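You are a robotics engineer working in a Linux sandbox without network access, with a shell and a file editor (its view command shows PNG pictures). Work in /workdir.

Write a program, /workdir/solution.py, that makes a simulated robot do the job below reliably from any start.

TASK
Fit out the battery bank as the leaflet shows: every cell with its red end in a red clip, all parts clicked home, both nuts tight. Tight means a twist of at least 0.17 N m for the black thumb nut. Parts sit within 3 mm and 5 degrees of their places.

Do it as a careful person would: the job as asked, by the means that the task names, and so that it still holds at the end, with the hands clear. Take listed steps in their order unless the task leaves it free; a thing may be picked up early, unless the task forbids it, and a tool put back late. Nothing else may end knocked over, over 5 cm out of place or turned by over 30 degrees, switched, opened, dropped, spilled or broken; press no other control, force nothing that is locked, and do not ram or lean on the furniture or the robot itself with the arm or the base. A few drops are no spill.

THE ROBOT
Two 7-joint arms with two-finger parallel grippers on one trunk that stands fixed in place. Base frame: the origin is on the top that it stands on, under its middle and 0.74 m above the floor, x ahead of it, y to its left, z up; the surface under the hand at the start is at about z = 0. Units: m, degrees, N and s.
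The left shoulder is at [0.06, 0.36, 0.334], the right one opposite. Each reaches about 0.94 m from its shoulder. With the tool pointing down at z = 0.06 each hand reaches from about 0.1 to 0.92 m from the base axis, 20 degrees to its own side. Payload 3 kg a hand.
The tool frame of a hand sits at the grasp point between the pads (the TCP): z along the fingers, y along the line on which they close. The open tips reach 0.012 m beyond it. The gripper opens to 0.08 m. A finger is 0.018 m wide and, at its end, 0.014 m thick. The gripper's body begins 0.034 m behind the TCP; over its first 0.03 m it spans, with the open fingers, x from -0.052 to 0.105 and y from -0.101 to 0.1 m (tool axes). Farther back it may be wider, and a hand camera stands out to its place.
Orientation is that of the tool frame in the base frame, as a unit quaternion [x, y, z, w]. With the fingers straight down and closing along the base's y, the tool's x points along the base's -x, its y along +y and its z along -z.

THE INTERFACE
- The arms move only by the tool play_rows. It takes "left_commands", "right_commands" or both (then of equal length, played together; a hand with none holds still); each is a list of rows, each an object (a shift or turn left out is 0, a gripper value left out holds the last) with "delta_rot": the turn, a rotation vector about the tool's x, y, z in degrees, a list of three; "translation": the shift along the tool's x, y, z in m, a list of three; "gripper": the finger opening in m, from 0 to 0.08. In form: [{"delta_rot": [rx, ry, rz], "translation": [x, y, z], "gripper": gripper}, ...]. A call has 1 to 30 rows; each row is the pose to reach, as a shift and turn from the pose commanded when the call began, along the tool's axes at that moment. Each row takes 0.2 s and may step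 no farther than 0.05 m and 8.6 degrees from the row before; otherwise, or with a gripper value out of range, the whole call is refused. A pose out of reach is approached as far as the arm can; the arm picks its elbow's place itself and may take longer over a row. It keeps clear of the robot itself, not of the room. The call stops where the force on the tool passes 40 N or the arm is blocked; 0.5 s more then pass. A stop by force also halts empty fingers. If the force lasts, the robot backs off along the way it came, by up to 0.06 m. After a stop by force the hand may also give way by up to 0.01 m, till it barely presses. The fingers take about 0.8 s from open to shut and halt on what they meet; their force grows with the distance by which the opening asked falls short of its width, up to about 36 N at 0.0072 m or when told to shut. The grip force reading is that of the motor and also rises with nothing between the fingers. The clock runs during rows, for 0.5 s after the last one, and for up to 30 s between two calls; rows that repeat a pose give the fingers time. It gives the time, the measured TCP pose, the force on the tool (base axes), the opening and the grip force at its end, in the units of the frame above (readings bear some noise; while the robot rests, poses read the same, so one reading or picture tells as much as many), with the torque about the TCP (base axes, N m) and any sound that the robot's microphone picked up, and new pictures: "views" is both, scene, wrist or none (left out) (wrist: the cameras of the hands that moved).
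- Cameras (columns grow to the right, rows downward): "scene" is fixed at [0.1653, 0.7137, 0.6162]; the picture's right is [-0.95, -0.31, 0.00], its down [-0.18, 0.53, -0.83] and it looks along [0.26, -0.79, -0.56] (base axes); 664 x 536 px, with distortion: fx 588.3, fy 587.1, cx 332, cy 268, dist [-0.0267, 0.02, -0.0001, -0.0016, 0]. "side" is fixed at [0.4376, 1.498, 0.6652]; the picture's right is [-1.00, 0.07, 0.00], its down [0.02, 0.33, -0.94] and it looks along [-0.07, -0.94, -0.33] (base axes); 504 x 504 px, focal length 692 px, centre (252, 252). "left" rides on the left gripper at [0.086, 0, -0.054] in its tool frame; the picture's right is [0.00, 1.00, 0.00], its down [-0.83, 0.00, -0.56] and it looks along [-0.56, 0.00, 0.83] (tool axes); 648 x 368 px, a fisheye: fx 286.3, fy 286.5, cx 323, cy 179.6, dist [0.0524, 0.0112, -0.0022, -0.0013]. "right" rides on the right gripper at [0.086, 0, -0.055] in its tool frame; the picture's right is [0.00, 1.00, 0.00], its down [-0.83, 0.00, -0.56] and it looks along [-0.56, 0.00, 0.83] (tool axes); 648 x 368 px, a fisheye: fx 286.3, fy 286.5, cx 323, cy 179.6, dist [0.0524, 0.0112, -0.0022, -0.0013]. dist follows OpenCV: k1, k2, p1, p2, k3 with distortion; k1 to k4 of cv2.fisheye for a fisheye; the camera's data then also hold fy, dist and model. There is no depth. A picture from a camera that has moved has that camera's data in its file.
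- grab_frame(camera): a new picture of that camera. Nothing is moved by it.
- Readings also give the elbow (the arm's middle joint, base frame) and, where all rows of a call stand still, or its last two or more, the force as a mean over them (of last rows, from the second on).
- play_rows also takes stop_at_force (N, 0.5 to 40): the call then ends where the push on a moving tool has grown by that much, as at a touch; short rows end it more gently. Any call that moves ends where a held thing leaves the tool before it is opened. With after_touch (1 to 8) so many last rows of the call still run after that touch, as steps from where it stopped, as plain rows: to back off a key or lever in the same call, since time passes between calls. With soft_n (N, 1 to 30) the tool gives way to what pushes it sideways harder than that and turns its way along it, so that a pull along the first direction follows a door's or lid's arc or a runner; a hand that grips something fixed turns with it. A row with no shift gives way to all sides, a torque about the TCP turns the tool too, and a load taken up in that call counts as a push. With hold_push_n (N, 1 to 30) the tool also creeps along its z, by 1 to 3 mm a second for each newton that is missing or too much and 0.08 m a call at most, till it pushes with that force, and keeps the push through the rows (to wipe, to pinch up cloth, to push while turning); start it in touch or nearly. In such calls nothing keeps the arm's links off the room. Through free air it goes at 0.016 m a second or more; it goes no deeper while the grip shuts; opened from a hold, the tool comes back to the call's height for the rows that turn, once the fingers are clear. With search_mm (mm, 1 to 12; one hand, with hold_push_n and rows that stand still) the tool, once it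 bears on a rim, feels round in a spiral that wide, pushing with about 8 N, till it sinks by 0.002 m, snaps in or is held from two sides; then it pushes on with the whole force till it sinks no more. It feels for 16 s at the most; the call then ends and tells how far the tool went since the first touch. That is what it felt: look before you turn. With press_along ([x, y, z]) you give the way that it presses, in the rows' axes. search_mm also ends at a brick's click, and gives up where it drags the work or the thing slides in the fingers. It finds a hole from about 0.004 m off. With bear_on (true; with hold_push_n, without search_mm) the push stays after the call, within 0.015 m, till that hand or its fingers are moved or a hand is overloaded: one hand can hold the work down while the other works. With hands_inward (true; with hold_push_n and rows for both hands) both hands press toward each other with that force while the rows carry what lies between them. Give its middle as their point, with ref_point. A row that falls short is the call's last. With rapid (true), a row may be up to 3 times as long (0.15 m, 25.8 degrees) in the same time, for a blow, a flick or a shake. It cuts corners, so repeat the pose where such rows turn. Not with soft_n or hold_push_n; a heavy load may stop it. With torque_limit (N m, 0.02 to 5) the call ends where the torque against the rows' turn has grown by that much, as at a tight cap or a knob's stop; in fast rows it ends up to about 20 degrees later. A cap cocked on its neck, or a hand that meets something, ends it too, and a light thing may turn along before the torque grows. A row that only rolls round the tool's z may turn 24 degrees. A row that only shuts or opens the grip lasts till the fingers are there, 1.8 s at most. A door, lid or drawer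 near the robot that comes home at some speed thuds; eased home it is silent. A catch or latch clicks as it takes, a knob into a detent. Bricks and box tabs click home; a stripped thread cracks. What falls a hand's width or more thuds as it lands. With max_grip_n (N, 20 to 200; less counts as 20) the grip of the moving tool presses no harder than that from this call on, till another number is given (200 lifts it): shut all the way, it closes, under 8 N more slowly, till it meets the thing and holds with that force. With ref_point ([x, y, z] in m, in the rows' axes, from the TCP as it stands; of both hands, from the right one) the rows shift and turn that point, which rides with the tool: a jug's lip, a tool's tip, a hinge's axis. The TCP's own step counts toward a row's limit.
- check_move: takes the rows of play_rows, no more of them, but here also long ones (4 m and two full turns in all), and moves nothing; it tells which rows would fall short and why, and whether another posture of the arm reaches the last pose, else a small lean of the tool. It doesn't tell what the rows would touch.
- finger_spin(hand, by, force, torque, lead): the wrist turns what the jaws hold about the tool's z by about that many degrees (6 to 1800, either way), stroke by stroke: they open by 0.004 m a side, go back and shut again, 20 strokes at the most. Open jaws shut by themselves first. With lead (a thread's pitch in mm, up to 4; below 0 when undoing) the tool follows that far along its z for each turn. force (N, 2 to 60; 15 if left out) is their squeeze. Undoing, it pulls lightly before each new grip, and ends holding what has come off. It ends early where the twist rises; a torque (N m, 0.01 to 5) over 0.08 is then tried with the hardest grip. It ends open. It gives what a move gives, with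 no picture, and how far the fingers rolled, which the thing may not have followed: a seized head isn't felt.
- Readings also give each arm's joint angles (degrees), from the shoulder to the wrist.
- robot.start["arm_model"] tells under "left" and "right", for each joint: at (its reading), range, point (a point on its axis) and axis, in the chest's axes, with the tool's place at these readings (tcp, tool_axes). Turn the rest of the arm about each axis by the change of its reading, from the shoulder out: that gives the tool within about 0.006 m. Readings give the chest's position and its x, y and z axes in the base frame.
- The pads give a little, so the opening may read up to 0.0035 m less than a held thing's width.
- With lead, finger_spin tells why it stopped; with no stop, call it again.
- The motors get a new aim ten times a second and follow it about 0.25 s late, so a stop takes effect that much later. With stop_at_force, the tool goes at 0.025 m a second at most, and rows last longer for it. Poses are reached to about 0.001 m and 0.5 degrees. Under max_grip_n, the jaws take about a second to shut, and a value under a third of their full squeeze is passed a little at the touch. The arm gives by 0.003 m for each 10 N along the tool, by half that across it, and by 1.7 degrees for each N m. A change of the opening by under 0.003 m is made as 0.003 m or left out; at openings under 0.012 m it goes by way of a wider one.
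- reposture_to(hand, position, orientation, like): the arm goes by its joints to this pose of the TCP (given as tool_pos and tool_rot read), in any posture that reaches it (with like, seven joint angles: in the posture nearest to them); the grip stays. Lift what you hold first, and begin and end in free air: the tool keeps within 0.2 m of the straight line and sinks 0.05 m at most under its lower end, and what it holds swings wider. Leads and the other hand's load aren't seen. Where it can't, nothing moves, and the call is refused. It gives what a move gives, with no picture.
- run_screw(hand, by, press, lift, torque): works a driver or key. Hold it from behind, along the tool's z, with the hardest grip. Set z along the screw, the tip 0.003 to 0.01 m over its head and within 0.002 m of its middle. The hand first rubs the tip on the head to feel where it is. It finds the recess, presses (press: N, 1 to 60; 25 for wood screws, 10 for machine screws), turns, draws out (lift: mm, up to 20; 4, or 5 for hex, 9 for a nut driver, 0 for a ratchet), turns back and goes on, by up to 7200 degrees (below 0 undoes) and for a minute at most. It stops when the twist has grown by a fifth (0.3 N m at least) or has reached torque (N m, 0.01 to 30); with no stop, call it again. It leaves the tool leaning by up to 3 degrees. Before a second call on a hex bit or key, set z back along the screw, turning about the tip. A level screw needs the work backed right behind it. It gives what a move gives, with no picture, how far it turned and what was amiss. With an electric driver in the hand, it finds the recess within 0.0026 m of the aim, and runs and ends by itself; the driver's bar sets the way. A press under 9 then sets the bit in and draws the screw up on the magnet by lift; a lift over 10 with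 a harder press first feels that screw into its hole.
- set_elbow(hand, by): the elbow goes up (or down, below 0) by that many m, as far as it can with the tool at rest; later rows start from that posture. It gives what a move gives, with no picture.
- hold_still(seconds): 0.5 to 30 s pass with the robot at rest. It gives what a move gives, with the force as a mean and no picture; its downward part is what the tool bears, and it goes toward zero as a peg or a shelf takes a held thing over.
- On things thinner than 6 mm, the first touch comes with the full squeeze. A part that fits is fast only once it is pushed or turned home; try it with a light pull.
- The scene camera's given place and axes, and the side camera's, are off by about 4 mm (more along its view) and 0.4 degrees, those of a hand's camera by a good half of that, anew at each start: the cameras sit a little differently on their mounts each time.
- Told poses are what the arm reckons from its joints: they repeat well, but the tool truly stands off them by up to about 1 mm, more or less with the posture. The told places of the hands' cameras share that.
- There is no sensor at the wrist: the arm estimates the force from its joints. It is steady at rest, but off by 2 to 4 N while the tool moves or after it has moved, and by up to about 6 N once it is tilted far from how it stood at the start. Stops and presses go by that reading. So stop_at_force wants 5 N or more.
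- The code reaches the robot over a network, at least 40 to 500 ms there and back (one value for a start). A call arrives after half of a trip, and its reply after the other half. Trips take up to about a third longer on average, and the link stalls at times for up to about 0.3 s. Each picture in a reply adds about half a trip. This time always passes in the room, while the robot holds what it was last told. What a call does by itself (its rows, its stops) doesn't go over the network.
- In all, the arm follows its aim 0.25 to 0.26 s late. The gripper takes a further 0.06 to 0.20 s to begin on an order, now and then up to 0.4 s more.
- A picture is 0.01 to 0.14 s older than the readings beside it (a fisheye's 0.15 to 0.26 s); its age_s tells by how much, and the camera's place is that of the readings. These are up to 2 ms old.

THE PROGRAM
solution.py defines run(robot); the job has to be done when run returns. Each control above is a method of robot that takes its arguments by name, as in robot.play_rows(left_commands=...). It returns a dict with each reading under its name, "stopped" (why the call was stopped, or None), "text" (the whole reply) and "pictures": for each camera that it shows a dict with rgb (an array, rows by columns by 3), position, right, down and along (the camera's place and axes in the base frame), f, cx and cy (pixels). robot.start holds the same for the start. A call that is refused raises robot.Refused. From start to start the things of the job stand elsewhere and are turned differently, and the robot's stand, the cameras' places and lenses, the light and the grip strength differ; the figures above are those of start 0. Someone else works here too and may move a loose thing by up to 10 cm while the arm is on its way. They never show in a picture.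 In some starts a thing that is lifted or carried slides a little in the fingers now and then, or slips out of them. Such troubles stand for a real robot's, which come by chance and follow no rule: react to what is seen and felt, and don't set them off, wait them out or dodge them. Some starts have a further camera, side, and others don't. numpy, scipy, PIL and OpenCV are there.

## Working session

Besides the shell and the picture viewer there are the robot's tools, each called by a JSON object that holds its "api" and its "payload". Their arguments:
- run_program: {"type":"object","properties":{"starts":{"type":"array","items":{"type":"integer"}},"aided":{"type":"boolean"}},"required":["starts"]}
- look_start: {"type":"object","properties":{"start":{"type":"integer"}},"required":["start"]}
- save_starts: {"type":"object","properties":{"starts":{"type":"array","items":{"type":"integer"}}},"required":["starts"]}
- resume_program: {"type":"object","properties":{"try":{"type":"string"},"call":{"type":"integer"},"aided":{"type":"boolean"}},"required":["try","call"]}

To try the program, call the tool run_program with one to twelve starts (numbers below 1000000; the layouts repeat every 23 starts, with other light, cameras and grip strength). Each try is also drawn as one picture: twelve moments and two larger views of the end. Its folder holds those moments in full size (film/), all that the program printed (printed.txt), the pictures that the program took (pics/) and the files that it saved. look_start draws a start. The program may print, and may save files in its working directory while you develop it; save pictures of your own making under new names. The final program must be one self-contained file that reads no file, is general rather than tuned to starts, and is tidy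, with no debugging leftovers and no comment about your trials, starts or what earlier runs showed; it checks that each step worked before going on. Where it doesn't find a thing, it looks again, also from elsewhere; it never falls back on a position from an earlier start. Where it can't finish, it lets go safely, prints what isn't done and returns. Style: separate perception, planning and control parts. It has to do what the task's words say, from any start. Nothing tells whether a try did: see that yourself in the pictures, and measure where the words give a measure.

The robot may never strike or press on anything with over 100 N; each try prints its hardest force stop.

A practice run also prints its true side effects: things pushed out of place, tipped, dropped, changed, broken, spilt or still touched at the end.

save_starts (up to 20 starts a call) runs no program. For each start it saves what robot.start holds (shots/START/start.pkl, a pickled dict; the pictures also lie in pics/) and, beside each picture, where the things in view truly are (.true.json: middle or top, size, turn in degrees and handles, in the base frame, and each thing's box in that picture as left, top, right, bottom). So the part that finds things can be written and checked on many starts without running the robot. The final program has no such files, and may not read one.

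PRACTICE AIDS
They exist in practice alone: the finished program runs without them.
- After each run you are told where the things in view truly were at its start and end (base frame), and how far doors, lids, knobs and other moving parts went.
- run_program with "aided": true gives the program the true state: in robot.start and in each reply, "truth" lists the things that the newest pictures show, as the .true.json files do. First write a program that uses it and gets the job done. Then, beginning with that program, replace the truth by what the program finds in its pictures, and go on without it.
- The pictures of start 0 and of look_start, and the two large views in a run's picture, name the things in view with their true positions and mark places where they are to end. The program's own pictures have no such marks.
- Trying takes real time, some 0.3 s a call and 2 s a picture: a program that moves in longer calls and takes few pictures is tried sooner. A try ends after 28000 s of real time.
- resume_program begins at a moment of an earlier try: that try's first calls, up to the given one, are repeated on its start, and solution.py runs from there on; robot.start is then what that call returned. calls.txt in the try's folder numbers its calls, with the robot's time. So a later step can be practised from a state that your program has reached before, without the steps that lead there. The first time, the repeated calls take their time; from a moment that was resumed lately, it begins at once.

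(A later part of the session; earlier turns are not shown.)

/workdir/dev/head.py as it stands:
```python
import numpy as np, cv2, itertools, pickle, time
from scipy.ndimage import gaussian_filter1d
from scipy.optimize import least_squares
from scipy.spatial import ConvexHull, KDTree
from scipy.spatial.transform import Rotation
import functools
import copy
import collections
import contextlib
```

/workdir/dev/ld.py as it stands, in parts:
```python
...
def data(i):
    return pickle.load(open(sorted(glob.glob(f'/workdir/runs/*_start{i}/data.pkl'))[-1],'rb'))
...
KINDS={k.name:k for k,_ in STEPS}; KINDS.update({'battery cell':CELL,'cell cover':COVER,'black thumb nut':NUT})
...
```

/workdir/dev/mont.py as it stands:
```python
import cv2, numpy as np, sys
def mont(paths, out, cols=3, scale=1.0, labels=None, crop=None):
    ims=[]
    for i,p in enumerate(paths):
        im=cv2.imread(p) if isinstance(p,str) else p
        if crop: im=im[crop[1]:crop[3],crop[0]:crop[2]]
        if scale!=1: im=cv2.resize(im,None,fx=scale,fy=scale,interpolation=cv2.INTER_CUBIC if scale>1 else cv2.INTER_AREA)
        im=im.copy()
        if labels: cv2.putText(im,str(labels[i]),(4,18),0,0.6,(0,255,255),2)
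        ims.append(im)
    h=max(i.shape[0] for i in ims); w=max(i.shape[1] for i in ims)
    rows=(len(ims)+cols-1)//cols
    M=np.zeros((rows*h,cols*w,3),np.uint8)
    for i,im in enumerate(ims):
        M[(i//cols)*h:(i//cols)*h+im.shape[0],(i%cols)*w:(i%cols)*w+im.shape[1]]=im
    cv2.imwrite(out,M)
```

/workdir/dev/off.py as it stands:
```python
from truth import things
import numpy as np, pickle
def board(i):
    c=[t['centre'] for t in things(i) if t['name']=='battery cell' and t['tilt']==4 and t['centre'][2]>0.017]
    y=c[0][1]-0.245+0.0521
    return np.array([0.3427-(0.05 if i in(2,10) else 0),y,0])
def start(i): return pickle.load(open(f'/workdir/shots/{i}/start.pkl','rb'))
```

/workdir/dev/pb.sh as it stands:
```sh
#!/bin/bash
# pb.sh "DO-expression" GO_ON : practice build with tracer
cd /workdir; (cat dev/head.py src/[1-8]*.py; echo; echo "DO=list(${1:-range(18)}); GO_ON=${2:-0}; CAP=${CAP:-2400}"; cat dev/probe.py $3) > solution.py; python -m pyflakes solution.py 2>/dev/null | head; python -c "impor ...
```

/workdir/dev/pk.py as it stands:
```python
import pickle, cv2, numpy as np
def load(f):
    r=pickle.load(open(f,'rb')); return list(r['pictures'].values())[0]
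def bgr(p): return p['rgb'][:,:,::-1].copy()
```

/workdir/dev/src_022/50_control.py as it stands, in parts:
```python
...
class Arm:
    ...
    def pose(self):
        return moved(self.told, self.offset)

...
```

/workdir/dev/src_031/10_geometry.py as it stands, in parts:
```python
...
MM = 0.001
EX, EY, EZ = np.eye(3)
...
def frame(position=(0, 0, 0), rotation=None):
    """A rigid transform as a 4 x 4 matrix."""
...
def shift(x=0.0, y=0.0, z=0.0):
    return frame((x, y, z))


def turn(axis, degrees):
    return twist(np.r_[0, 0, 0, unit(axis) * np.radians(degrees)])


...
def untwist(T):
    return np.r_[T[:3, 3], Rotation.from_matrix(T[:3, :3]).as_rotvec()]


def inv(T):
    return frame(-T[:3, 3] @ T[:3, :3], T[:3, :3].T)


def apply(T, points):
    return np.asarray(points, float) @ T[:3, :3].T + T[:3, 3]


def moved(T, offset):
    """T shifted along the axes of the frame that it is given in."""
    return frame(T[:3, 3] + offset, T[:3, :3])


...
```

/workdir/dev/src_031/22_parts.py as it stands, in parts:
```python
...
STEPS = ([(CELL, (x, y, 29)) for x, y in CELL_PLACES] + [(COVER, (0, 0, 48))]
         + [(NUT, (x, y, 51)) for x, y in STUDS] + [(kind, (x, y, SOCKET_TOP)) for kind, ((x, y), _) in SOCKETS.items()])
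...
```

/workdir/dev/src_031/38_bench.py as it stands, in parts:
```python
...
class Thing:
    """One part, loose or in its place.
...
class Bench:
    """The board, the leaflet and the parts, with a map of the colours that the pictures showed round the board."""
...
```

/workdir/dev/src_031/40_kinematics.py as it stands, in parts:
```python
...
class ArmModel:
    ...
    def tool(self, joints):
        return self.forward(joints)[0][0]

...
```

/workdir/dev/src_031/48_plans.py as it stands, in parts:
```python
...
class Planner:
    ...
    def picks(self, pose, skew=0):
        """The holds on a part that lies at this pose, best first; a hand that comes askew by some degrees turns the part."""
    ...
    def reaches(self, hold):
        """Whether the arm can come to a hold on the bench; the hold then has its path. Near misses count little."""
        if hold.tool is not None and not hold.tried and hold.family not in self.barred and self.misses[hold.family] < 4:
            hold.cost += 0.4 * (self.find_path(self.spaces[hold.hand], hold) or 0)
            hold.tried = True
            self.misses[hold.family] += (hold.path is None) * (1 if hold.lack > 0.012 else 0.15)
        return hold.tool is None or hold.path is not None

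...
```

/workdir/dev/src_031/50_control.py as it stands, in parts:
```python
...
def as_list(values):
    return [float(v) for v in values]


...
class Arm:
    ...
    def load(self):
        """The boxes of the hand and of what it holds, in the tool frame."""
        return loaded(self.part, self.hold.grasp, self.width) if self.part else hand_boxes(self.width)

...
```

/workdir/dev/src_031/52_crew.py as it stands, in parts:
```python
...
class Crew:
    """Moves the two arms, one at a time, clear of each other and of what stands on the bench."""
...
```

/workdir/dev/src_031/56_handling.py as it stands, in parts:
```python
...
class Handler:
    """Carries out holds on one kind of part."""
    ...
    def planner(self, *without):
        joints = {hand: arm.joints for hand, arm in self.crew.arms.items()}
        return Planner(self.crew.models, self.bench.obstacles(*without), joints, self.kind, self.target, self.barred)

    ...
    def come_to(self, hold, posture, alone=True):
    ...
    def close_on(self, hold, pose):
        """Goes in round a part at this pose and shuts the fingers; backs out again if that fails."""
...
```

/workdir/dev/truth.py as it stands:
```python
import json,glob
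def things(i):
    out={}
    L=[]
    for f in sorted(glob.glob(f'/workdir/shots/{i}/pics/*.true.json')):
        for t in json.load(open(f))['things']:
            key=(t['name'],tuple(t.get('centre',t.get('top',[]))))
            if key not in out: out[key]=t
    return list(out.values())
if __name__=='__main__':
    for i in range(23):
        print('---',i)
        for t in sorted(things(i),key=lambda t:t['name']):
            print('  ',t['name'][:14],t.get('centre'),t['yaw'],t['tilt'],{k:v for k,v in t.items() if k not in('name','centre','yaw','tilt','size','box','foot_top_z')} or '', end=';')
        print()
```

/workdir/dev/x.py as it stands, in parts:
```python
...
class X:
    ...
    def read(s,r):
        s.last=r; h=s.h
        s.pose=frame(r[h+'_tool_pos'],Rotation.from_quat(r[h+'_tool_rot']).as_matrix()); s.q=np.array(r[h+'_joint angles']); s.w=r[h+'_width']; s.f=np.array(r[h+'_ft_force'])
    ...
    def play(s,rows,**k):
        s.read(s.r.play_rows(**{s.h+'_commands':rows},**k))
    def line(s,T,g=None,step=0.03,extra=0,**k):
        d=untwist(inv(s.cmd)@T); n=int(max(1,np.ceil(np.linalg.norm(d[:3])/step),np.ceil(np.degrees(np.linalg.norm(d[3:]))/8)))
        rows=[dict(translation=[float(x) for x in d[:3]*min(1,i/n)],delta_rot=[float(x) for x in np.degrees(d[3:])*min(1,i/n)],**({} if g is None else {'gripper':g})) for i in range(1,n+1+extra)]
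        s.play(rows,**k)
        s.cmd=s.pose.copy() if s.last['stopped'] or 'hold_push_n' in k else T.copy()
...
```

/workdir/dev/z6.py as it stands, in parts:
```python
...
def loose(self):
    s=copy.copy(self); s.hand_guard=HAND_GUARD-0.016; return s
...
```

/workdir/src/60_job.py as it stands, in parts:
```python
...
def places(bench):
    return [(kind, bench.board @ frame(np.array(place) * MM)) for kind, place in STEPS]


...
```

View /workdir/view/f29.png

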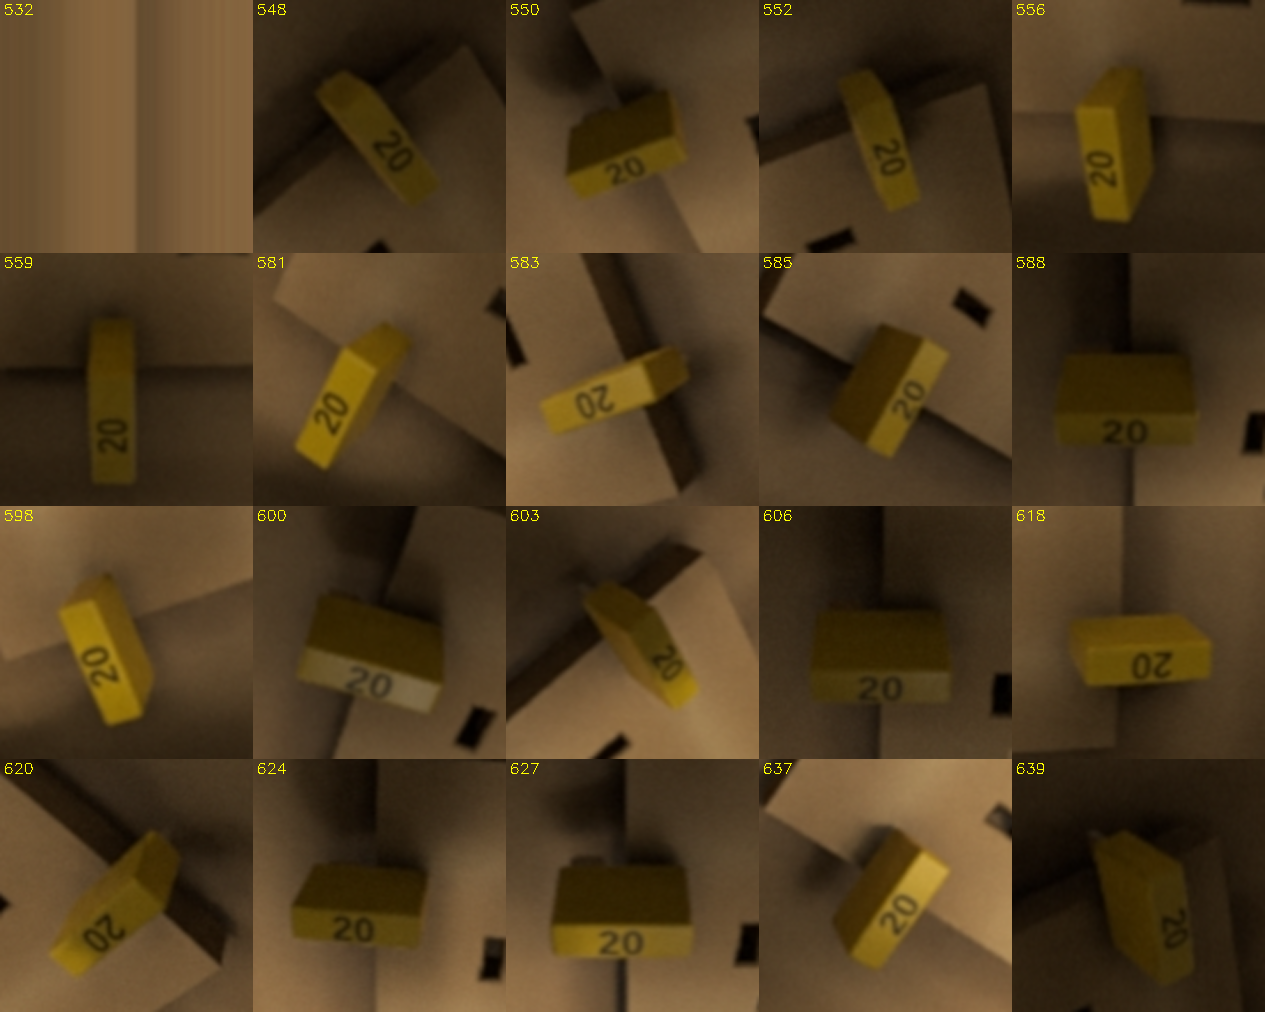

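```bash
cd /workdir/dev; export OMP_NUM_THREADS=1 OPENBLAS_NUM_THREADS=1; sed -n '490,530p' ../runs/031_start29/calls.txt | awk '{printf "%s:%s:%s ",$1,$2,substr($4,1,4)}'; echo; python - <<'EOF'
from ld import *
for i in range(23):
    B=pickle.load(open(f'cal/{i}.pkl','rb'))[0]; P=pickle.load(open(f'cal/q{i}.pkl','rb'))
    for t in data(i)['truth']:
        k=KINDS[t['name']]
        if k.pinned and t['centre'][2]>0.0165:
            T=P.get(t['name']); print(i,t['name'],(apply(inv(B),t['centre'])*1000).round(1),t['yaw'],t.get('tilt'),T is not None and T[:3,2].round(2))
import json
for n in (556,559,577,579,585,588,594):
    j=json.load(open(f'../runs/031_start29/pics/{n}_right.json')); print(n,j['position'],j['right'],j['along'])
EOF
```

```text
490:1297.5:repo 491:1297.7:grab 492:1303.0:repo 493:1305.9:repo 494:1308.4:repo 495:1308.7:grab 496:1312.1:play 497:1313.4:repo 498:1313.7:grab 499:1317.0:play 500:1318.6:play 501:1320.2:play 502:1323.5:repo 503:1324.8:play 504:1325.9:play 505:1328.4:repo 506:1329.6:play 507:1330.6:play 508:1333.8:repo 509:1335.1:play 510:1336.0:play 511:1339.2:repo 512:1341.2:play 513:1342.2:play 514:1344.0:repo 515:1344.2:grab 516:1346.7:repo 517:1346.9:grab 518:1349.4:repo 519:1349.6:grab 520:1354.0:repo 521:1354.2:grab 522:1358.9:repo 523:1359.2:grab 524:1362.6:play 525:1364.8:repo 526:1365.1:grab 527:1368.4:play 528:1369.7:play 529:1371.5:play 530:1372.5:play 
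6 yellow fuse [ 140.  -348.8   23. ] 90.0 0 [-0.01  0.    1.  ]
11 purple relay [ -34.8 -235.1   18. ] 88.0 43 [0.34 0.58 0.74]
15 charging module [   7.8 -236.3   20. ] -156.0 3 [-0.    0.07  1.  ]
17 charging module [  75.9 -237.1   17.9] -50.0 13 [0.03 0.24 0.97]
18 charging module [-139.2  -41.5   17. ] 22.0 8 [-0.14  0.01  0.99]
22 charging module [ -13.2 -398.3   18.1] 99.0 12 [-0.   -0.18  0.98]
556 [0.4095, -0.2484, 0.1561] [0.008, 0.9866, -0.1628] [0.7221, -0.1184, -0.6817]
559 [0.3977, -0.2962, 0.1429] [0.0118, 0.9999, 0.0056] [0.5692, -0.0021, -0.8222]
577 [0.5116, -0.3901, 0.2689] [-0.6595, 0.7497, -0.0548] [0.3118, 0.2065, -0.9275]
579 [0.4231, -0.3223, 0.2869] [0.3661, 0.9228, 0.1197] [0.3142, -0.0014, -0.9494]
585 [0.4929, -0.3891, 0.1658] [-0.4639, 0.7795, 0.4209] [0.1572, 0.54, -0.8269]
588 [0.4858, -0.3824, 0.1442] [-0.9995, 0.0068, 0.0315] [-0.0225, 0.5545, -0.8319]
594 [0.5028, -0.3172, 0.2863] [-0.9343, 0.3035, 0.1869] [-0.075, 0.3452, -0.9355]
```

```bash
cd /workdir; python - <<'EOF'
import cv2,numpy as np
a=[cv2.imread(f'runs/031_start29/pics/{n}_right.png') for n in (545,577,583,624)]
im=np.vstack([np.hstack(a[:2]),np.hstack(a[2:])]).astype(float); cv2.imwrite('view/g29.png',np.clip(255*(im/255)**0.7,0,255).astype(np.uint8))
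EOF
```

```text
(no output)
```

View /workdir/view/g29.png

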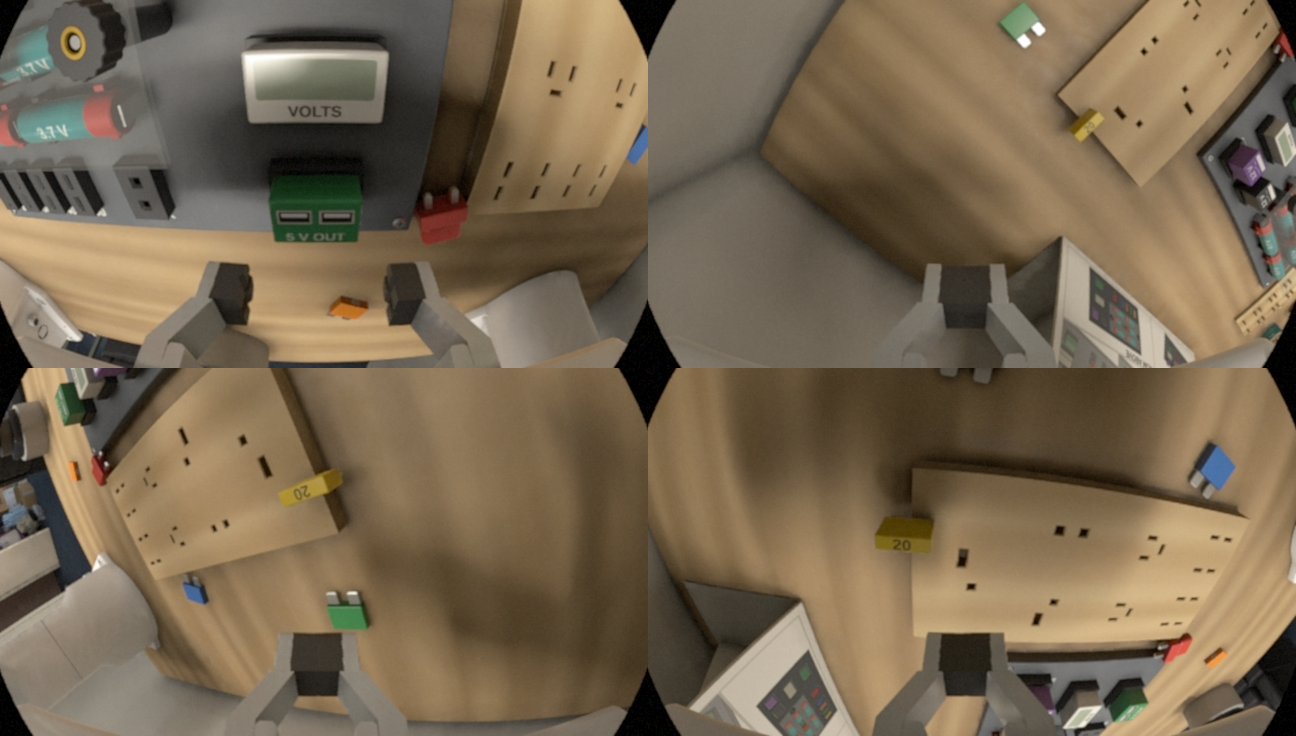

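```bash
cd /workdir/dev; export OMP_NUM_THREADS=1 OPENBLAS_NUM_THREADS=1; cat > x_pull.py <<'EOF'

def setup(robot, width):
    crew=Crew(robot); crew.bench=b=Bench(shift(0.3435,0.052), crew.feet)
    kind=next(k for k,_ in STEPS if k.name=='yellow fuse')
    t=next(t for t in robot.start['truth'] if t['name']=='yellow fuse') if any(t['name']=='yellow fuse' for t in robot.start.get('truth',[])) else dict(centre=[0.4835,-0.2968,0.023])
    th=Thing(kind,frame(np.array(t['centre'])-EZ*0.006)); b.loose.append(th)
    H=Handler(crew,kind,dict(places(b))[kind]); P=H.planner(th)
    hold=next(h for h in P.picks(th.pose) if h.hand=='right' and abs(h.width-width)<0.001 and P.reaches(h))
    print('hold',hold.tool[:3].round(3).tolist(),hold.width)
    H.come_to(hold,hold.path[0]); arm=H.close_on(hold,th.pose); arm.part=None
    return arm,th,crew
def rep(arm,start,tag=''):
    d=untwist(arm.pose@inv(start)); print(tag,'d',((arm.pose-start)[:3,3]*1000).round(1),'rot',np.degrees(d[3:]).round(1),'f',arm.force.round(1),'w %.1f'%(arm.width*1000),arm.stopped[:45],arm.sounds)
def truth(robot):
    r=robot.grab_frame(camera='right'); print('   fuse',[(t['centre'],t['yaw'],t['tilt']) for t in r['truth'] if t['name']=='yellow fuse'])
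EOF
cat > x_p1.py <<'EOF'
def run(robot):
    _S['crew']=None
    arm,th,crew=setup(robot,0.009); start=arm.pose; rep(arm,start,'grip'); truth(robot)
    for z in (2,4,6,8,10):
        arm.line((moved(start,EZ*z*MM),0.005)); rep(arm,start,'pull %d'%z)
    r=robot.hold_still(seconds=4); arm.read(r,arm.aim); rep(arm,start,'held'); truth(robot)
    arm.line((moved(start,EZ*0.002),0.01)); rep(arm,start,'back')
    pivot=th.pose[:3,3]
    for name,axis,deg in (('y',EY,8),('x',EX,6),('z',EZ,8)):
        for n in range(2):
            base=arm.aim; about=lambda a: frame(pivot)@turn(axis,a)@frame(-pivot)@base
            rows=[untwist(inv(base)@about(deg*s)) for s in (0,0,0,0,0,0)+(0.5,1,0.5,0,-0.5,-1,-0.5,0)*3]
            arm.play(rows,hold_push_n=25,press_along=as_list(arm.pose[2,:3])); rep(arm,start,'rock '+name)
            if arm.pose[2,3]-start[2,3]>0.02: break
        truth(robot)
        if arm.pose[2,3]-start[2,3]>0.02: break
EOF
cat x_pull.py x_p1.py > /tmp/x.py; ./pb.sh "[]" 1 /tmp/x.py
```

```text
(no output)
```

{"api": "run_program", "payload": {"starts": [29], "aided": true}}

```text
start 29: the program ran to its end; ended at 45 s after 19 calls; force stops 0; side effects: bank yellow fuse is still touched; picture: runs/032_start29/film.png
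truly, at the start (base frame, m): cell cover middle [0.493, 0.03, 0.011], turned -90.0 degrees; yellow fuse middle [0.484, -0.297, 0.023], turned 90.0 degrees; green fuse middle [0.459, -0.393, 0.005], turned 84.0 degrees; orange fuse middle [0.105, -0.135, 0.005], turned 153.0 degrees; blue fuse middle [0.287, -0.354, 0.005], turned 70.0 degrees; black relay middle [0.2, 0.084, 0.014], turned -87.0 degrees; purple relay middle [0.501, -0.192, 0.014], turned 48.0 degrees; volt meter middle [0.105, -0.034, 0.014], turned -80.0 degrees; charging module middle [0.387, -0.383, 0.015], turned -24.0 degrees; isolator link middle [0.232, -0.185, 0.016], turned -133.0 degrees; battery cell middle [0.119, 0.153, 0.011], turned -109.0 degrees; battery cell middle [0.3, 0.245, 0.018], turned 90.0 degrees; battery cell middle [0.34, 0.245, 0.018], turned -90.0 degrees; battery cell middle [0.378, 0.245, 0.018], turned -90.0 degrees; battery cell middle [0.416, 0.245, 0.018], turned 90.0 degrees; battery cell middle [0.537, 0.216, 0.011], turned 96.0 degrees
truly, at the end (base frame, m): cell cover middle [0.493, 0.03, 0.011], turned -90.0 degrees; yellow fuse middle [0.484, -0.297, 0.12], turned 90.0 degrees; green fuse middle [0.459, -0.393, 0.005], turned 84.0 degrees; orange fuse middle [0.105, -0.135, 0.005], turned 153.0 degrees; blue fuse middle [0.287, -0.354, 0.005], turned 70.0 degrees; black relay middle [0.2, 0.084, 0.014], turned -87.0 degrees; purple relay middle [0.501, -0.192, 0.014], turned 48.0 degrees; volt meter middle [0.105, -0.034, 0.014], turned -80.0 degrees; charging module middle [0.387, -0.383, 0.015], turned -24.0 degrees; isolator link middle [0.232, -0.185, 0.016], turned -133.0 degrees; battery cell middle [0.119, 0.153, 0.011], turned -109.0 degrees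; battery cell middle [0.3, 0.245, 0.018], turned 90.0 degrees; battery cell middle [0.34, 0.245, 0.018], turned -90.0 degrees; battery cell middle [0.378, 0.245, 0.018], turned -90.0 degrees; battery cell middle [0.416, 0.245, 0.018], turned 90.0 degrees; battery cell middle [0.537, 0.216, 0.011], turned 96.0 degrees
hold [[-1.0, 0.0, 0.0, 0.484], [0.0, 1.0, 0.0, -0.297], [-0.0, 0.0, -1.0, 0.038]] 0.009000000000000001
grip d [0. 0. 0.] rot [0. 0. 0.] f [0.  0.  2.2] w 8.3  
   fuse [([0.484, -0.297, 0.023], 90.0, 0)]
pull 2 d [0. 0. 0.] rot [0. 0. 0.] f [ 1.3 -0.2 -3.1] w 8.3  
pull 4 d [-0.1  0.   0.3] rot [-0.  -0.2  0. ] f [  4.4   0.4 -13.7] w 8.3  
pull 6 d [-0.2  0.   0.5] rot [ 0.1 -0.2  0. ] f [  5.2   0.5 -16.4] w 8.3  
pull 8 d [-0.5 -0.1  1.2] rot [ 0.1 -0.2  0. ] f [  6.8   0.8 -21.7] w 8.3  
pull 10 d [-1.   0.1  1.8] rot [ 0.1 -0.2  0. ] f [  7.6   1.2 -26.5] w 8.3  
held d [-1.5  0.   3.4] rot [-0.   0.   0.1] f [  3.2   1.3 -19.8] w 8.3  
   fuse [([0.483, -0.297, 0.026], 90.0, 2)]
back d [-1.4  0.   3.8] rot [0.  0.3 0.1] f [-4.5 -0.5  2.3] w 8.3  
rock y d [-2.9  0.2  9.4] rot [0.1 0.5 0.1] f [ -3.7  -0.5 -26.2] w 8.1  
rock y d [-3.   0.4 13.6] rot [ 0.2 -0.   0.1] f [ -2.2  -1.3 -26.6] w 8.1  
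   fuse [([0.482, -0.297, 0.031], 90.0, 7)]
rock x d [ -1.2   0.  102.8] rot [0.6 0.2 0.2] f [-0.9  1.8 -0.1] w 8.1  
   fuse [([0.484, -0.297, 0.12], 90.0, 7)]
```

```bash
cd /workdir; cat src/56_handling.py; cat dev/x_pull.py dev/x_p1.py
```

```text
# ======================================================================================
# Control: taking, passing on and setting down parts
# ======================================================================================

# Speeds of the tool (m/s): near things, and where it may touch them.
NEAR, CREEP = 0.06, 0.009
# The push (N) that tells of a touch, and the opening below which shut fingers hold nothing.
TOUCH, EMPTY = 7, 0.0006


class Handler:
    """Carries out holds on one kind of part."""

    def __init__(self, crew, kind, place):
        self.crew, self.bench, self.kind, self.place = crew, crew.bench, kind, place
        self.barred, self.doubted = set(), []
        self.target = reachable_pose(crew.models, self.bench.obstacles(), kind, place)

    def planner(self, *without):
        joints = {hand: arm.joints for hand, arm in self.crew.arms.items()}
        return Planner(self.crew.models, self.bench.obstacles(*without), joints, self.kind, self.target, self.barred)

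    @contextlib.contextmanager
    def trying(self, hold):
        """A hold that gives trouble is not planned again."""
        try:
            yield self.crew.arms[hold.hand]
        except Trouble:
            self.barred.add(hold.family)
            raise

    def come_to(self, hold, posture, alone=True):
        with self.trying(hold) as arm:
            if alone:
                self.crew.make_room_for(arm)
            if not arm.part and abs(arm.width - hold.opening) > 0.0015:
                arm.grip(hold.opening)
            self.crew.travel(arm, posture)
        return arm

    def last_look(self, arm, thing):
        """Where a thing is as this arm reckons, from just before it; one found again where it was missed is trusted."""
        view = self.crew.look(arm)
        if all(np.linalg.norm(thing.spot - spot) > 0.003 for spot in self.doubted) and not shows(view, thing):
            self.doubted.append(thing.spot)
            raise Missing(f"the {thing.kind.name} is no longer where it was")
        return fit_shifted(view, thing.kind.shape, thing.pose, np.array([0.0015, 0.0015, 0.0006]))[0]

    def close_on(self, hold, pose):
        """Goes in round a part at this pose and shuts the fingers; backs out again if that fails."""
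        tool = pose @ hold.grasp
        with self.trying(hold) as arm:
            arm.line((moved(tool, hold.way * 0.8), NEAR), (moved(tool, hold.way * 0.1), NEAR), (tool, 2 * CREEP),
                     stop_at_force=TOUCH + 1)
            short = (inv(tool) @ arm.pose)[:3, 3]
            if np.linalg.norm(short) < 0.002:
                arm.grip(0.0)
                if arm.grips(hold.width, hold.skew):
                    width = max(hold.width, arm.width) if hold.skew else hold.width
                    arm.part, arm.hold = self.kind, Hold(arm.hand, hold.grasp @ shift(short[0], 0, short[2]), width)
                    return arm
                arm.grip(hold.opening)
            arm.line((moved(tool, hold.way), NEAR))
            raise Missing(f"the {arm.hand} hand got no hold of the {self.kind.name}")

    def let_go(self, arm, hold):
        """Opens the fingers and backs away by the way of the hold."""
        arm.grip(hold.opening)
        arm.part = arm.hold = None
        first = hold.way * 0.33 if abs(arm.pose[2, 1]) < 0.1 else -arm.pose[:3, 2] * 0.014
        arm.line((moved(arm.pose, first), NEAR / 2), (moved(arm.pose, hold.way), NEAR))

    def feel_hold(self, arm):
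        if not arm.grips(arm.hold.width):
            raise Trouble(f"the {self.kind.name} has slipped out of the {arm.hand} hand")

    def check_hold(self, arm):
        """Looks how the part lies in the hand now; returns the picture."""
        self.feel_hold(arm)
        view = self.crew.look(arm)
        pose, _ = fit_held(self.kind, view, arm.pose, arm.hold.grasp, self.crew.random)
        arm.hold = Hold(arm.hand, inv(pose) @ arm.pose, arm.hold.width)
        return view

    def pick(self, thing, hold):
        arm = self.come_to(hold, hold.path[0])
        tool = frame(apply(self.last_look(arm, thing), hold.grasp[:3, 3]), hold.tool[:3, :3])
        self.bench.forget(thing.spot, self.kind.radius + 0.015)
        self.close_on(hold, tool @ inv(hold.grasp))
        self.bench.loose.remove(thing)
        arm.line((moved(arm.pose, hold.way * 0.25), NEAR / 2), (moved(arm.pose, hold.way), NEAR))
        self.feel_hold(arm)

    def pass_on(self, giving, taking):
        """Hands the part over, unless it turns out to have slid so far that the holds no longer fit."""
        giver = self.come_to(giving, giving.path[-1])
        self.check_hold(giver)
        taking = self.planner().taking_anew(giver.hold, taking, giver.part_pose)
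        if not taking:
            return
        taker = self.come_to(taking, taking.path[0], alone=False)
        self.feel_hold(giver)
        pose, _ = fit_shifted(self.crew.look(taker), self.kind.shape, giver.part_pose, np.full(3, 0.0012))
        try:
            self.close_on(taking, pose)
        except Trouble:
            self.barred.add(bearing_of(inv(giver.hold.grasp) @ taking.grasp))
            raise
        self.let_go(giver, giving)

    def set_down(self, arm):
        """Lowers what a hand holds till it touches an open part of the bench, and leaves it there."""
        hold = rest_for(self.planner(), arm.hold, self.bench.board, self.crew.random)
        if not hold:
            raise Trouble(f"there is no room to put the {self.kind.name} down")
        self.come_to(hold, hold.path[0])
        arm.line((hold.tool, 2 * CREEP), stop_at_force=TOUCH)
        self.bench.forget(arm.pose[:3, 3], 0.08)
        self.bench.loose.append(Thing(self.kind, arm.part_pose))
        self.let_go(arm, hold)

    def touch(self, arm, thing, hold):
        """Sets a fingertip on top of a thing."""
        tool = moved(hold.tool, (self.last_look(arm, thing) - thing.pose)[:3, 3])
        with self.trying(hold):
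            arm.line((moved(tool, hold.way * 0.5), NEAR), (moved(tool, EZ * 0.005), NEAR / 2), stop_at_force=TOUCH)
            if not arm.stopped:
                arm.line((moved(tool, -EZ * 0.006), CREEP), stop_at_force=TOUCH - 1)
            if "force" not in arm.stopped or np.linalg.norm((arm.pose - tool)[:3, 3]) > 0.006:
                arm.line((moved(tool, hold.way), NEAR))
                raise Trouble(f"the {arm.hand} hand did not come to rest on the {thing.kind.name}")

    def drag(self, arm, thing, hold, stroke):
        """Draws a part over the bench under a fingertip, in pieces that each start gently."""
        self.touch(arm, thing, hold)
        start, along, length = arm.pose, unit(stroke), np.linalg.norm(stroke)
        pressed, went = moved(start, -EZ * 0.002), 0.0
        for _ in range(6):
            ramp = [(min(went + way, length), speed) for way, speed in ((0.002, 0.004), (0.008, 0.008), (0.08, 0.02))]
            arm.line((moved(pressed, along * went), CREEP), *[(moved(pressed, along * way), speed) for way, speed in ramp],
                     stop_at_force=25)
            self.crew.note_knock(arm)
            went = (arm.pose - start)[:3, 3] @ along
            if went > length - 0.004 or (arm.stopped and "force" not in arm.stopped):
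                break
        self.bench.forget(thing.spot + along * went / 2, abs(went) / 2 + thing.kind.radius + 0.015)
        thing.pose = moved(thing.pose, along * went)
        for end in (moved(start, along * went), start):
            if not arm.line((moved(end, EZ * 0.006), NEAR / 2), (moved(end, hold.way), NEAR)):
                break

    def draw_out(self, thing):
        """Draws a part toward the open by a stroke that the robot allows; tells whether one was found."""
        for _ in range(6):
            hold, stroke = drag_of(self.planner(thing), thing, self.crew.random) or (None, None)
            if not hold:
                break
            arm = self.come_to(hold, hold.path[0])
            tools = moved(hold.tool, hold.way / 2), *stroke_frames(hold, stroke)
            if arm.would_follow([moved(tool, -EZ * 0.002) for tool in tools]):
                self.drag(arm, thing, hold, stroke)
                return True
            self.barred.add(hold.family)
        return False

def setup(robot, width):
    crew=Crew(robot); crew.bench=b=Bench(shift(0.3435,0.052), crew.feet)
    kind=next(k for k,_ in STEPS if k.name=='yellow fuse')
    t=next(t for t in robot.start['truth'] if t['name']=='yellow fuse') if any(t['name']=='yellow fuse' for t in robot.start.get('truth',[])) else dict(centre=[0.4835,-0.2968,0.023])
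    th=Thing(kind,frame(np.array(t['centre'])-EZ*0.006)); b.loose.append(th)
    H=Handler(crew,kind,dict(places(b))[kind]); P=H.planner(th)
    hold=next(h for h in P.picks(th.pose) if h.hand=='right' and abs(h.width-width)<0.001 and P.reaches(h))
    print('hold',hold.tool[:3].round(3).tolist(),hold.width)
    H.come_to(hold,hold.path[0]); arm=H.close_on(hold,th.pose); arm.part=None
    return arm,th,crew
def rep(arm,start,tag=''):
    d=untwist(arm.pose@inv(start)); print(tag,'d',((arm.pose-start)[:3,3]*1000).round(1),'rot',np.degrees(d[3:]).round(1),'f',arm.force.round(1),'w %.1f'%(arm.width*1000),arm.stopped[:45],arm.sounds)
def truth(robot):
    r=robot.grab_frame(camera='right'); print('   fuse',[(t['centre'],t['yaw'],t['tilt']) for t in r['truth'] if t['name']=='yellow fuse'])
def run(robot):
    _S['crew']=None
    arm,th,crew=setup(robot,0.009); start=arm.pose; rep(arm,start,'grip'); truth(robot)
    for z in (2,4,6,8,10):
        arm.line((moved(start,EZ*z*MM),0.005)); rep(arm,start,'pull %d'%z)
    r=robot.hold_still(seconds=4); arm.read(r,arm.aim); rep(arm,start,'held'); truth(robot)
    arm.line((moved(start,EZ*0.002),0.01)); rep(arm,start,'back')
    pivot=th.pose[:3,3]
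    for name,axis,deg in (('y',EY,8),('x',EX,6),('z',EZ,8)):
        for n in range(2):
            base=arm.aim; about=lambda a: frame(pivot)@turn(axis,a)@frame(-pivot)@base
            rows=[untwist(inv(base)@about(deg*s)) for s in (0,0,0,0,0,0)+(0.5,1,0.5,0,-0.5,-1,-0.5,0)*3]
            arm.play(rows,hold_push_n=25,press_along=as_list(arm.pose[2,:3])); rep(arm,start,'rock '+name)
            if arm.pose[2,3]-start[2,3]>0.02: break
        truth(robot)
        if arm.pose[2,3]-start[2,3]>0.02: break
```

```bash
cd /workdir; cat src/50_control.py; cat src/52_crew.py
```

```text
# ======================================================================================
# Control: one arm
# ======================================================================================

class Trouble(Exception):
    """A step did not go as it should, and may be tried again."""


class Missing(Trouble):
    """A part is not where it was thought to be."""


class Impasse(Exception):
    """A step cannot be done."""


# What is worth another try: trouble with a move, or a fit that pictures gave too little for.
SETBACKS = (Trouble, ArithmeticError, LookupError, ValueError, cv2.error)
# How the arm gives (N/m).
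STIFFNESS = 2800


def as_list(values):
    return [float(v) for v in values]


def as_rows(steps):
    return [{"translation": as_list(step[:3]), "delta_rot": as_list(np.degrees(step[3:]))} for step in steps]


class Arm:
    """One arm with its hand and camera."""

    def __init__(self, robot, hand):
        self.robot, self.hand = robot, hand
        self.model = ArmModel(robot.start, hand)
        self.part = self.hold = None
        self.sounds = ""
        self.read(robot.start)
        self.mount = inv(self.pose) @ View(robot.start["pictures"][hand]).pose

    def read(self, reply, aim=None):
        """Takes in a reply. The arm stands off the pose that it aims at only while it presses on something."""
        hand = self.hand
        self.pose = frame(reply[hand + "_tool_pos"], Rotation.from_quat(reply[hand + "_tool_rot"]).as_matrix())
        self.joints, self.width = np.array(reply[hand + "_joint angles"]), reply[hand + "_width"]
        self.force, self.stopped = np.array(reply[hand + "_ft_force"]), reply.get("stopped") or ""
        self.sounds += str(reply.get("heard") or "")
        self.aim = aim if aim is not None and not self.stopped and np.linalg.norm(self.force) > 5 else self.pose

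    @property
    def part_pose(self):
        return self.pose @ inv(self.hold.grasp)

    @property
    def load(self):
        """The boxes of the hand and of what it holds, in the tool frame."""
        return loaded(self.part, self.hold.grasp, self.width) if self.part else hand_boxes(self.width)

    def grips(self, width, skew=0):
        """Whether the shut fingers are as far apart as a thing of this width keeps them, if it is askew by no more degrees."""
        return -0.004 < self.width - width < 0.002 + 0.0005 * abs(skew)

    def hop(self, joints):
        """Goes to a posture by the joints; tells whether the robot took the order."""
        aim = self.model.tool(joints)
        try:
            self.read(self.robot.reposture_to(hand=self.hand, position=as_list(aim[:3, 3]), like=as_list(joints),
                                              orientation=as_list(Rotation.from_matrix(aim[:3, :3]).as_quat())))
        except self.robot.Refused:
            return False
        return True

    def play(self, steps, opening=None, **options):
        """Plays rows given as twists from the present aim."""
        rows = as_rows(steps)
        if opening is not None:
            rows[0]["gripper"] = float(opening)
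        aim = None if "hold_push_n" in options else self.aim @ twist(steps[-1])
        try:
            self.read(self.robot.play_rows(**{self.hand + "_commands": rows}, **options), aim)
        except self.robot.Refused as refusal:
            raise Trouble(f"the {self.hand} arm refused a move") from refusal

    def line(self, *legs, pace=4, **options):
        """Moves the tool along straight legs, each a pose and a speed (m/s), turning by the pace (degrees a row) at most.

        Tells why it stopped short, if it did.
        """
        poses = [self.aim]
        for tool, speed in legs:
            start, step = poses[-1], untwist(inv(poses[-1]) @ tool)
            count = int(max(np.linalg.norm(step[:3]) / (0.2 * speed), np.linalg.norm(step[3:]) / np.radians(pace), 0.05) + 0.95)
            poses += [start @ twist(step * (k + 1) / count) for k in range(count)]
        for first in range(1, len(poses), 30):
            rows = poses[first:first + 30]
            self.play([untwist(inv(self.aim) @ pose) for pose in rows], **options)
            distance, angle = gap(self.pose, rows[-1])
            if not self.stopped and (distance > 0.003 + np.linalg.norm(self.force) / STIFFNESS or angle > 4):
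                self.stopped, self.aim = "it fell short", self.pose
            if self.stopped:
                break
        return self.stopped

    def would_follow(self, tools):
        """Asks the robot, without moving, whether it would let the tool go through these frames from here."""
        rows = as_rows(untwist(inv(self.aim) @ tool) for tool in tools)
        return "hand would fall short: row" not in self.robot.check_move(**{self.hand + "_commands": rows})["text"]

    def grip(self, opening):
        self.play([np.zeros(6)], opening)

    def feel_for_hole(self, reach, push):
        """Bears straight down and feels round in a spiral till what the hand holds sinks in."""
        self.play([np.zeros(6)] * 3, hold_push_n=push, search_mm=reach / MM, press_along=as_list(-self.pose[2, :3]))

    def spin(self, degrees, torque, pitch):
        """Turns what lies between the fingers down a thread, and lets go; returns how far the fingers rolled."""
        reply = self.robot.finger_spin(hand=self.hand, by=float(degrees), force=15, torque=torque, lead=pitch / MM)
        self.read(reply)
        return reply.get("fingers rolled", 0)

    def look(self):
        view = View(self.robot.grab_frame(camera=self.hand)["pictures"][self.hand], self.hand, self.pose)
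        view.pose = view.tool @ self.mount
        return view


# ======================================================================================
# Control: both arms over the bench
# ======================================================================================

class Crew:
    """Moves the two arms, one at a time, clear of each other and of what stands on the bench."""

    def __init__(self, robot):
        self.arms = {hand: Arm(robot, hand) for hand in HANDS}
        self.models = {hand: arm.model for hand, arm in self.arms.items()}
        self.feet = POLE + [b for model in self.models.values() for b in foot_boxes(model)]
        self.bench = None
        self.random = np.random.default_rng(1)

    def other(self, arm):
        return self.arms[OTHER[arm.hand]]

    def space(self, arm, other_joints=None):
        """The room for free moves; they pass over the height of any loose part, seen or not."""
        other, bench = self.other(arm), self.bench
        boxes = bench.obstacles() if bench else unknown_room(arm.model, arm.joints, arm.load)
        joints = other.joints if other_joints is None else other_joints
        return Space(arm.model, boxes, TALLEST_PART * MM).beside(other.model, joints, other.load)

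    def travel(self, arm, goal):
        """Takes an arm through free air to a posture, with as much room as there is."""
        space = self.space(arm)
        for attempt, room in enumerate((0.018, 0.018, 0.011, 0.011, 0.006, 0.006, 0.003)):
            margin = 0.0 if attempt < 5 else GUARD_MARGINS[-1]
            router = Router(space.guarded(margin), arm.load, arm.joints, goal, room, self.random)
            hops = router.route(straight=attempt != 1)
            if hops and self.hop_along(arm, router, hops):
                return
        raise Trouble(f"the {arm.hand} arm has no way to where it is needed")

    def hop_along(self, arm, router, hops):
        """Tells whether the arm got through all hops. One that the robot refuses is halved, or if short, made by rows."""
        for _ in range(len(hops) + 12):
            if not hops or not router.clear(arm.joints, hops[0]):
                break
            if not arm.hop(hops[0]):
                if effort(arm.joints, hops[0]) > 0.4:
                    hops.insert(0, (arm.joints + hops[0]) / 2)
                    continue
                arm.line((arm.model.tool(hops[0]), 0.08))
                if "force" not in arm.stopped and (arm.stopped or np.abs(arm.joints - hops[0]).max() > 15):
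                    return False
            if arm.stopped:
                self.note_knock(arm)
                raise Trouble(f"the {arm.hand} arm was stopped on its way")
            hops.pop(0)
        return not hops

    def note_knock(self, arm):
        """If a hand has run into something, the seated parts near it are no longer trusted."""
        for thing in self.bench.seated if self.bench and "force" in arm.stopped else ():
            thing.knocked |= least_gaps(placed(arm.load, arm.pose[None]), np.array(thing.boxes()))[0] < 0.02

    def park(self, arm):
        if np.abs(arm.joints - READY)[:6].max() > 4:
            self.travel(arm, np.r_[READY[:6], np.clip(arm.joints[6], -45, 45)])

    def make_room_for(self, arm):
        """Parks the other arm, if need be after this one has got out of its way."""
        try:
            self.park(self.other(arm))
        except Trouble:
            self.park(arm)
            self.park(self.other(arm))

    def look_at(self, target, distance, rise, earlier=(), hands=HANDS):
        """Takes a picture of a spot from a new side, with whichever hand gets there best."""
        for _ in range(3):
            options = []
            for arm in (self.arms[hand] for hand in hands):
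                cost, posture = viewpoint(self.space(arm, READY), arm.mount, arm.load, arm.joints, target, distance, rise,
                                          [view.pose for view in earlier], self.random)
                if posture is not None:
                    options.append((cost + 0.45 * effort(np.r_[self.other(arm).joints[:6], 0], READY), posture, arm))
            if options:
                _, posture, arm = min(options, key=lambda option: option[0])
                with contextlib.suppress(Trouble):
                    self.make_room_for(arm)
                    self.travel(arm, posture)
                    return self.look(arm)
        return None

    def look(self, arm):
        """A picture from where the hand is, with what is known to stand in its way."""
        view = arm.look()
        view.hands = [b for a in self.arms.values()
                      for b in placed(hand_boxes(a.hold.width + 0.005 if a.part else a.width, False), a.pose[None])[0]]
        view.balls = np.concatenate([np.c_[a.model.forward(a.joints)[1][0], ArmModel.RADIUS][ArmModel.LINK < (7 if a is arm else 8)]
                                     for a in self.arms.values()])
        if self.bench:
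            self.bench.furnish(view)
        return view
```

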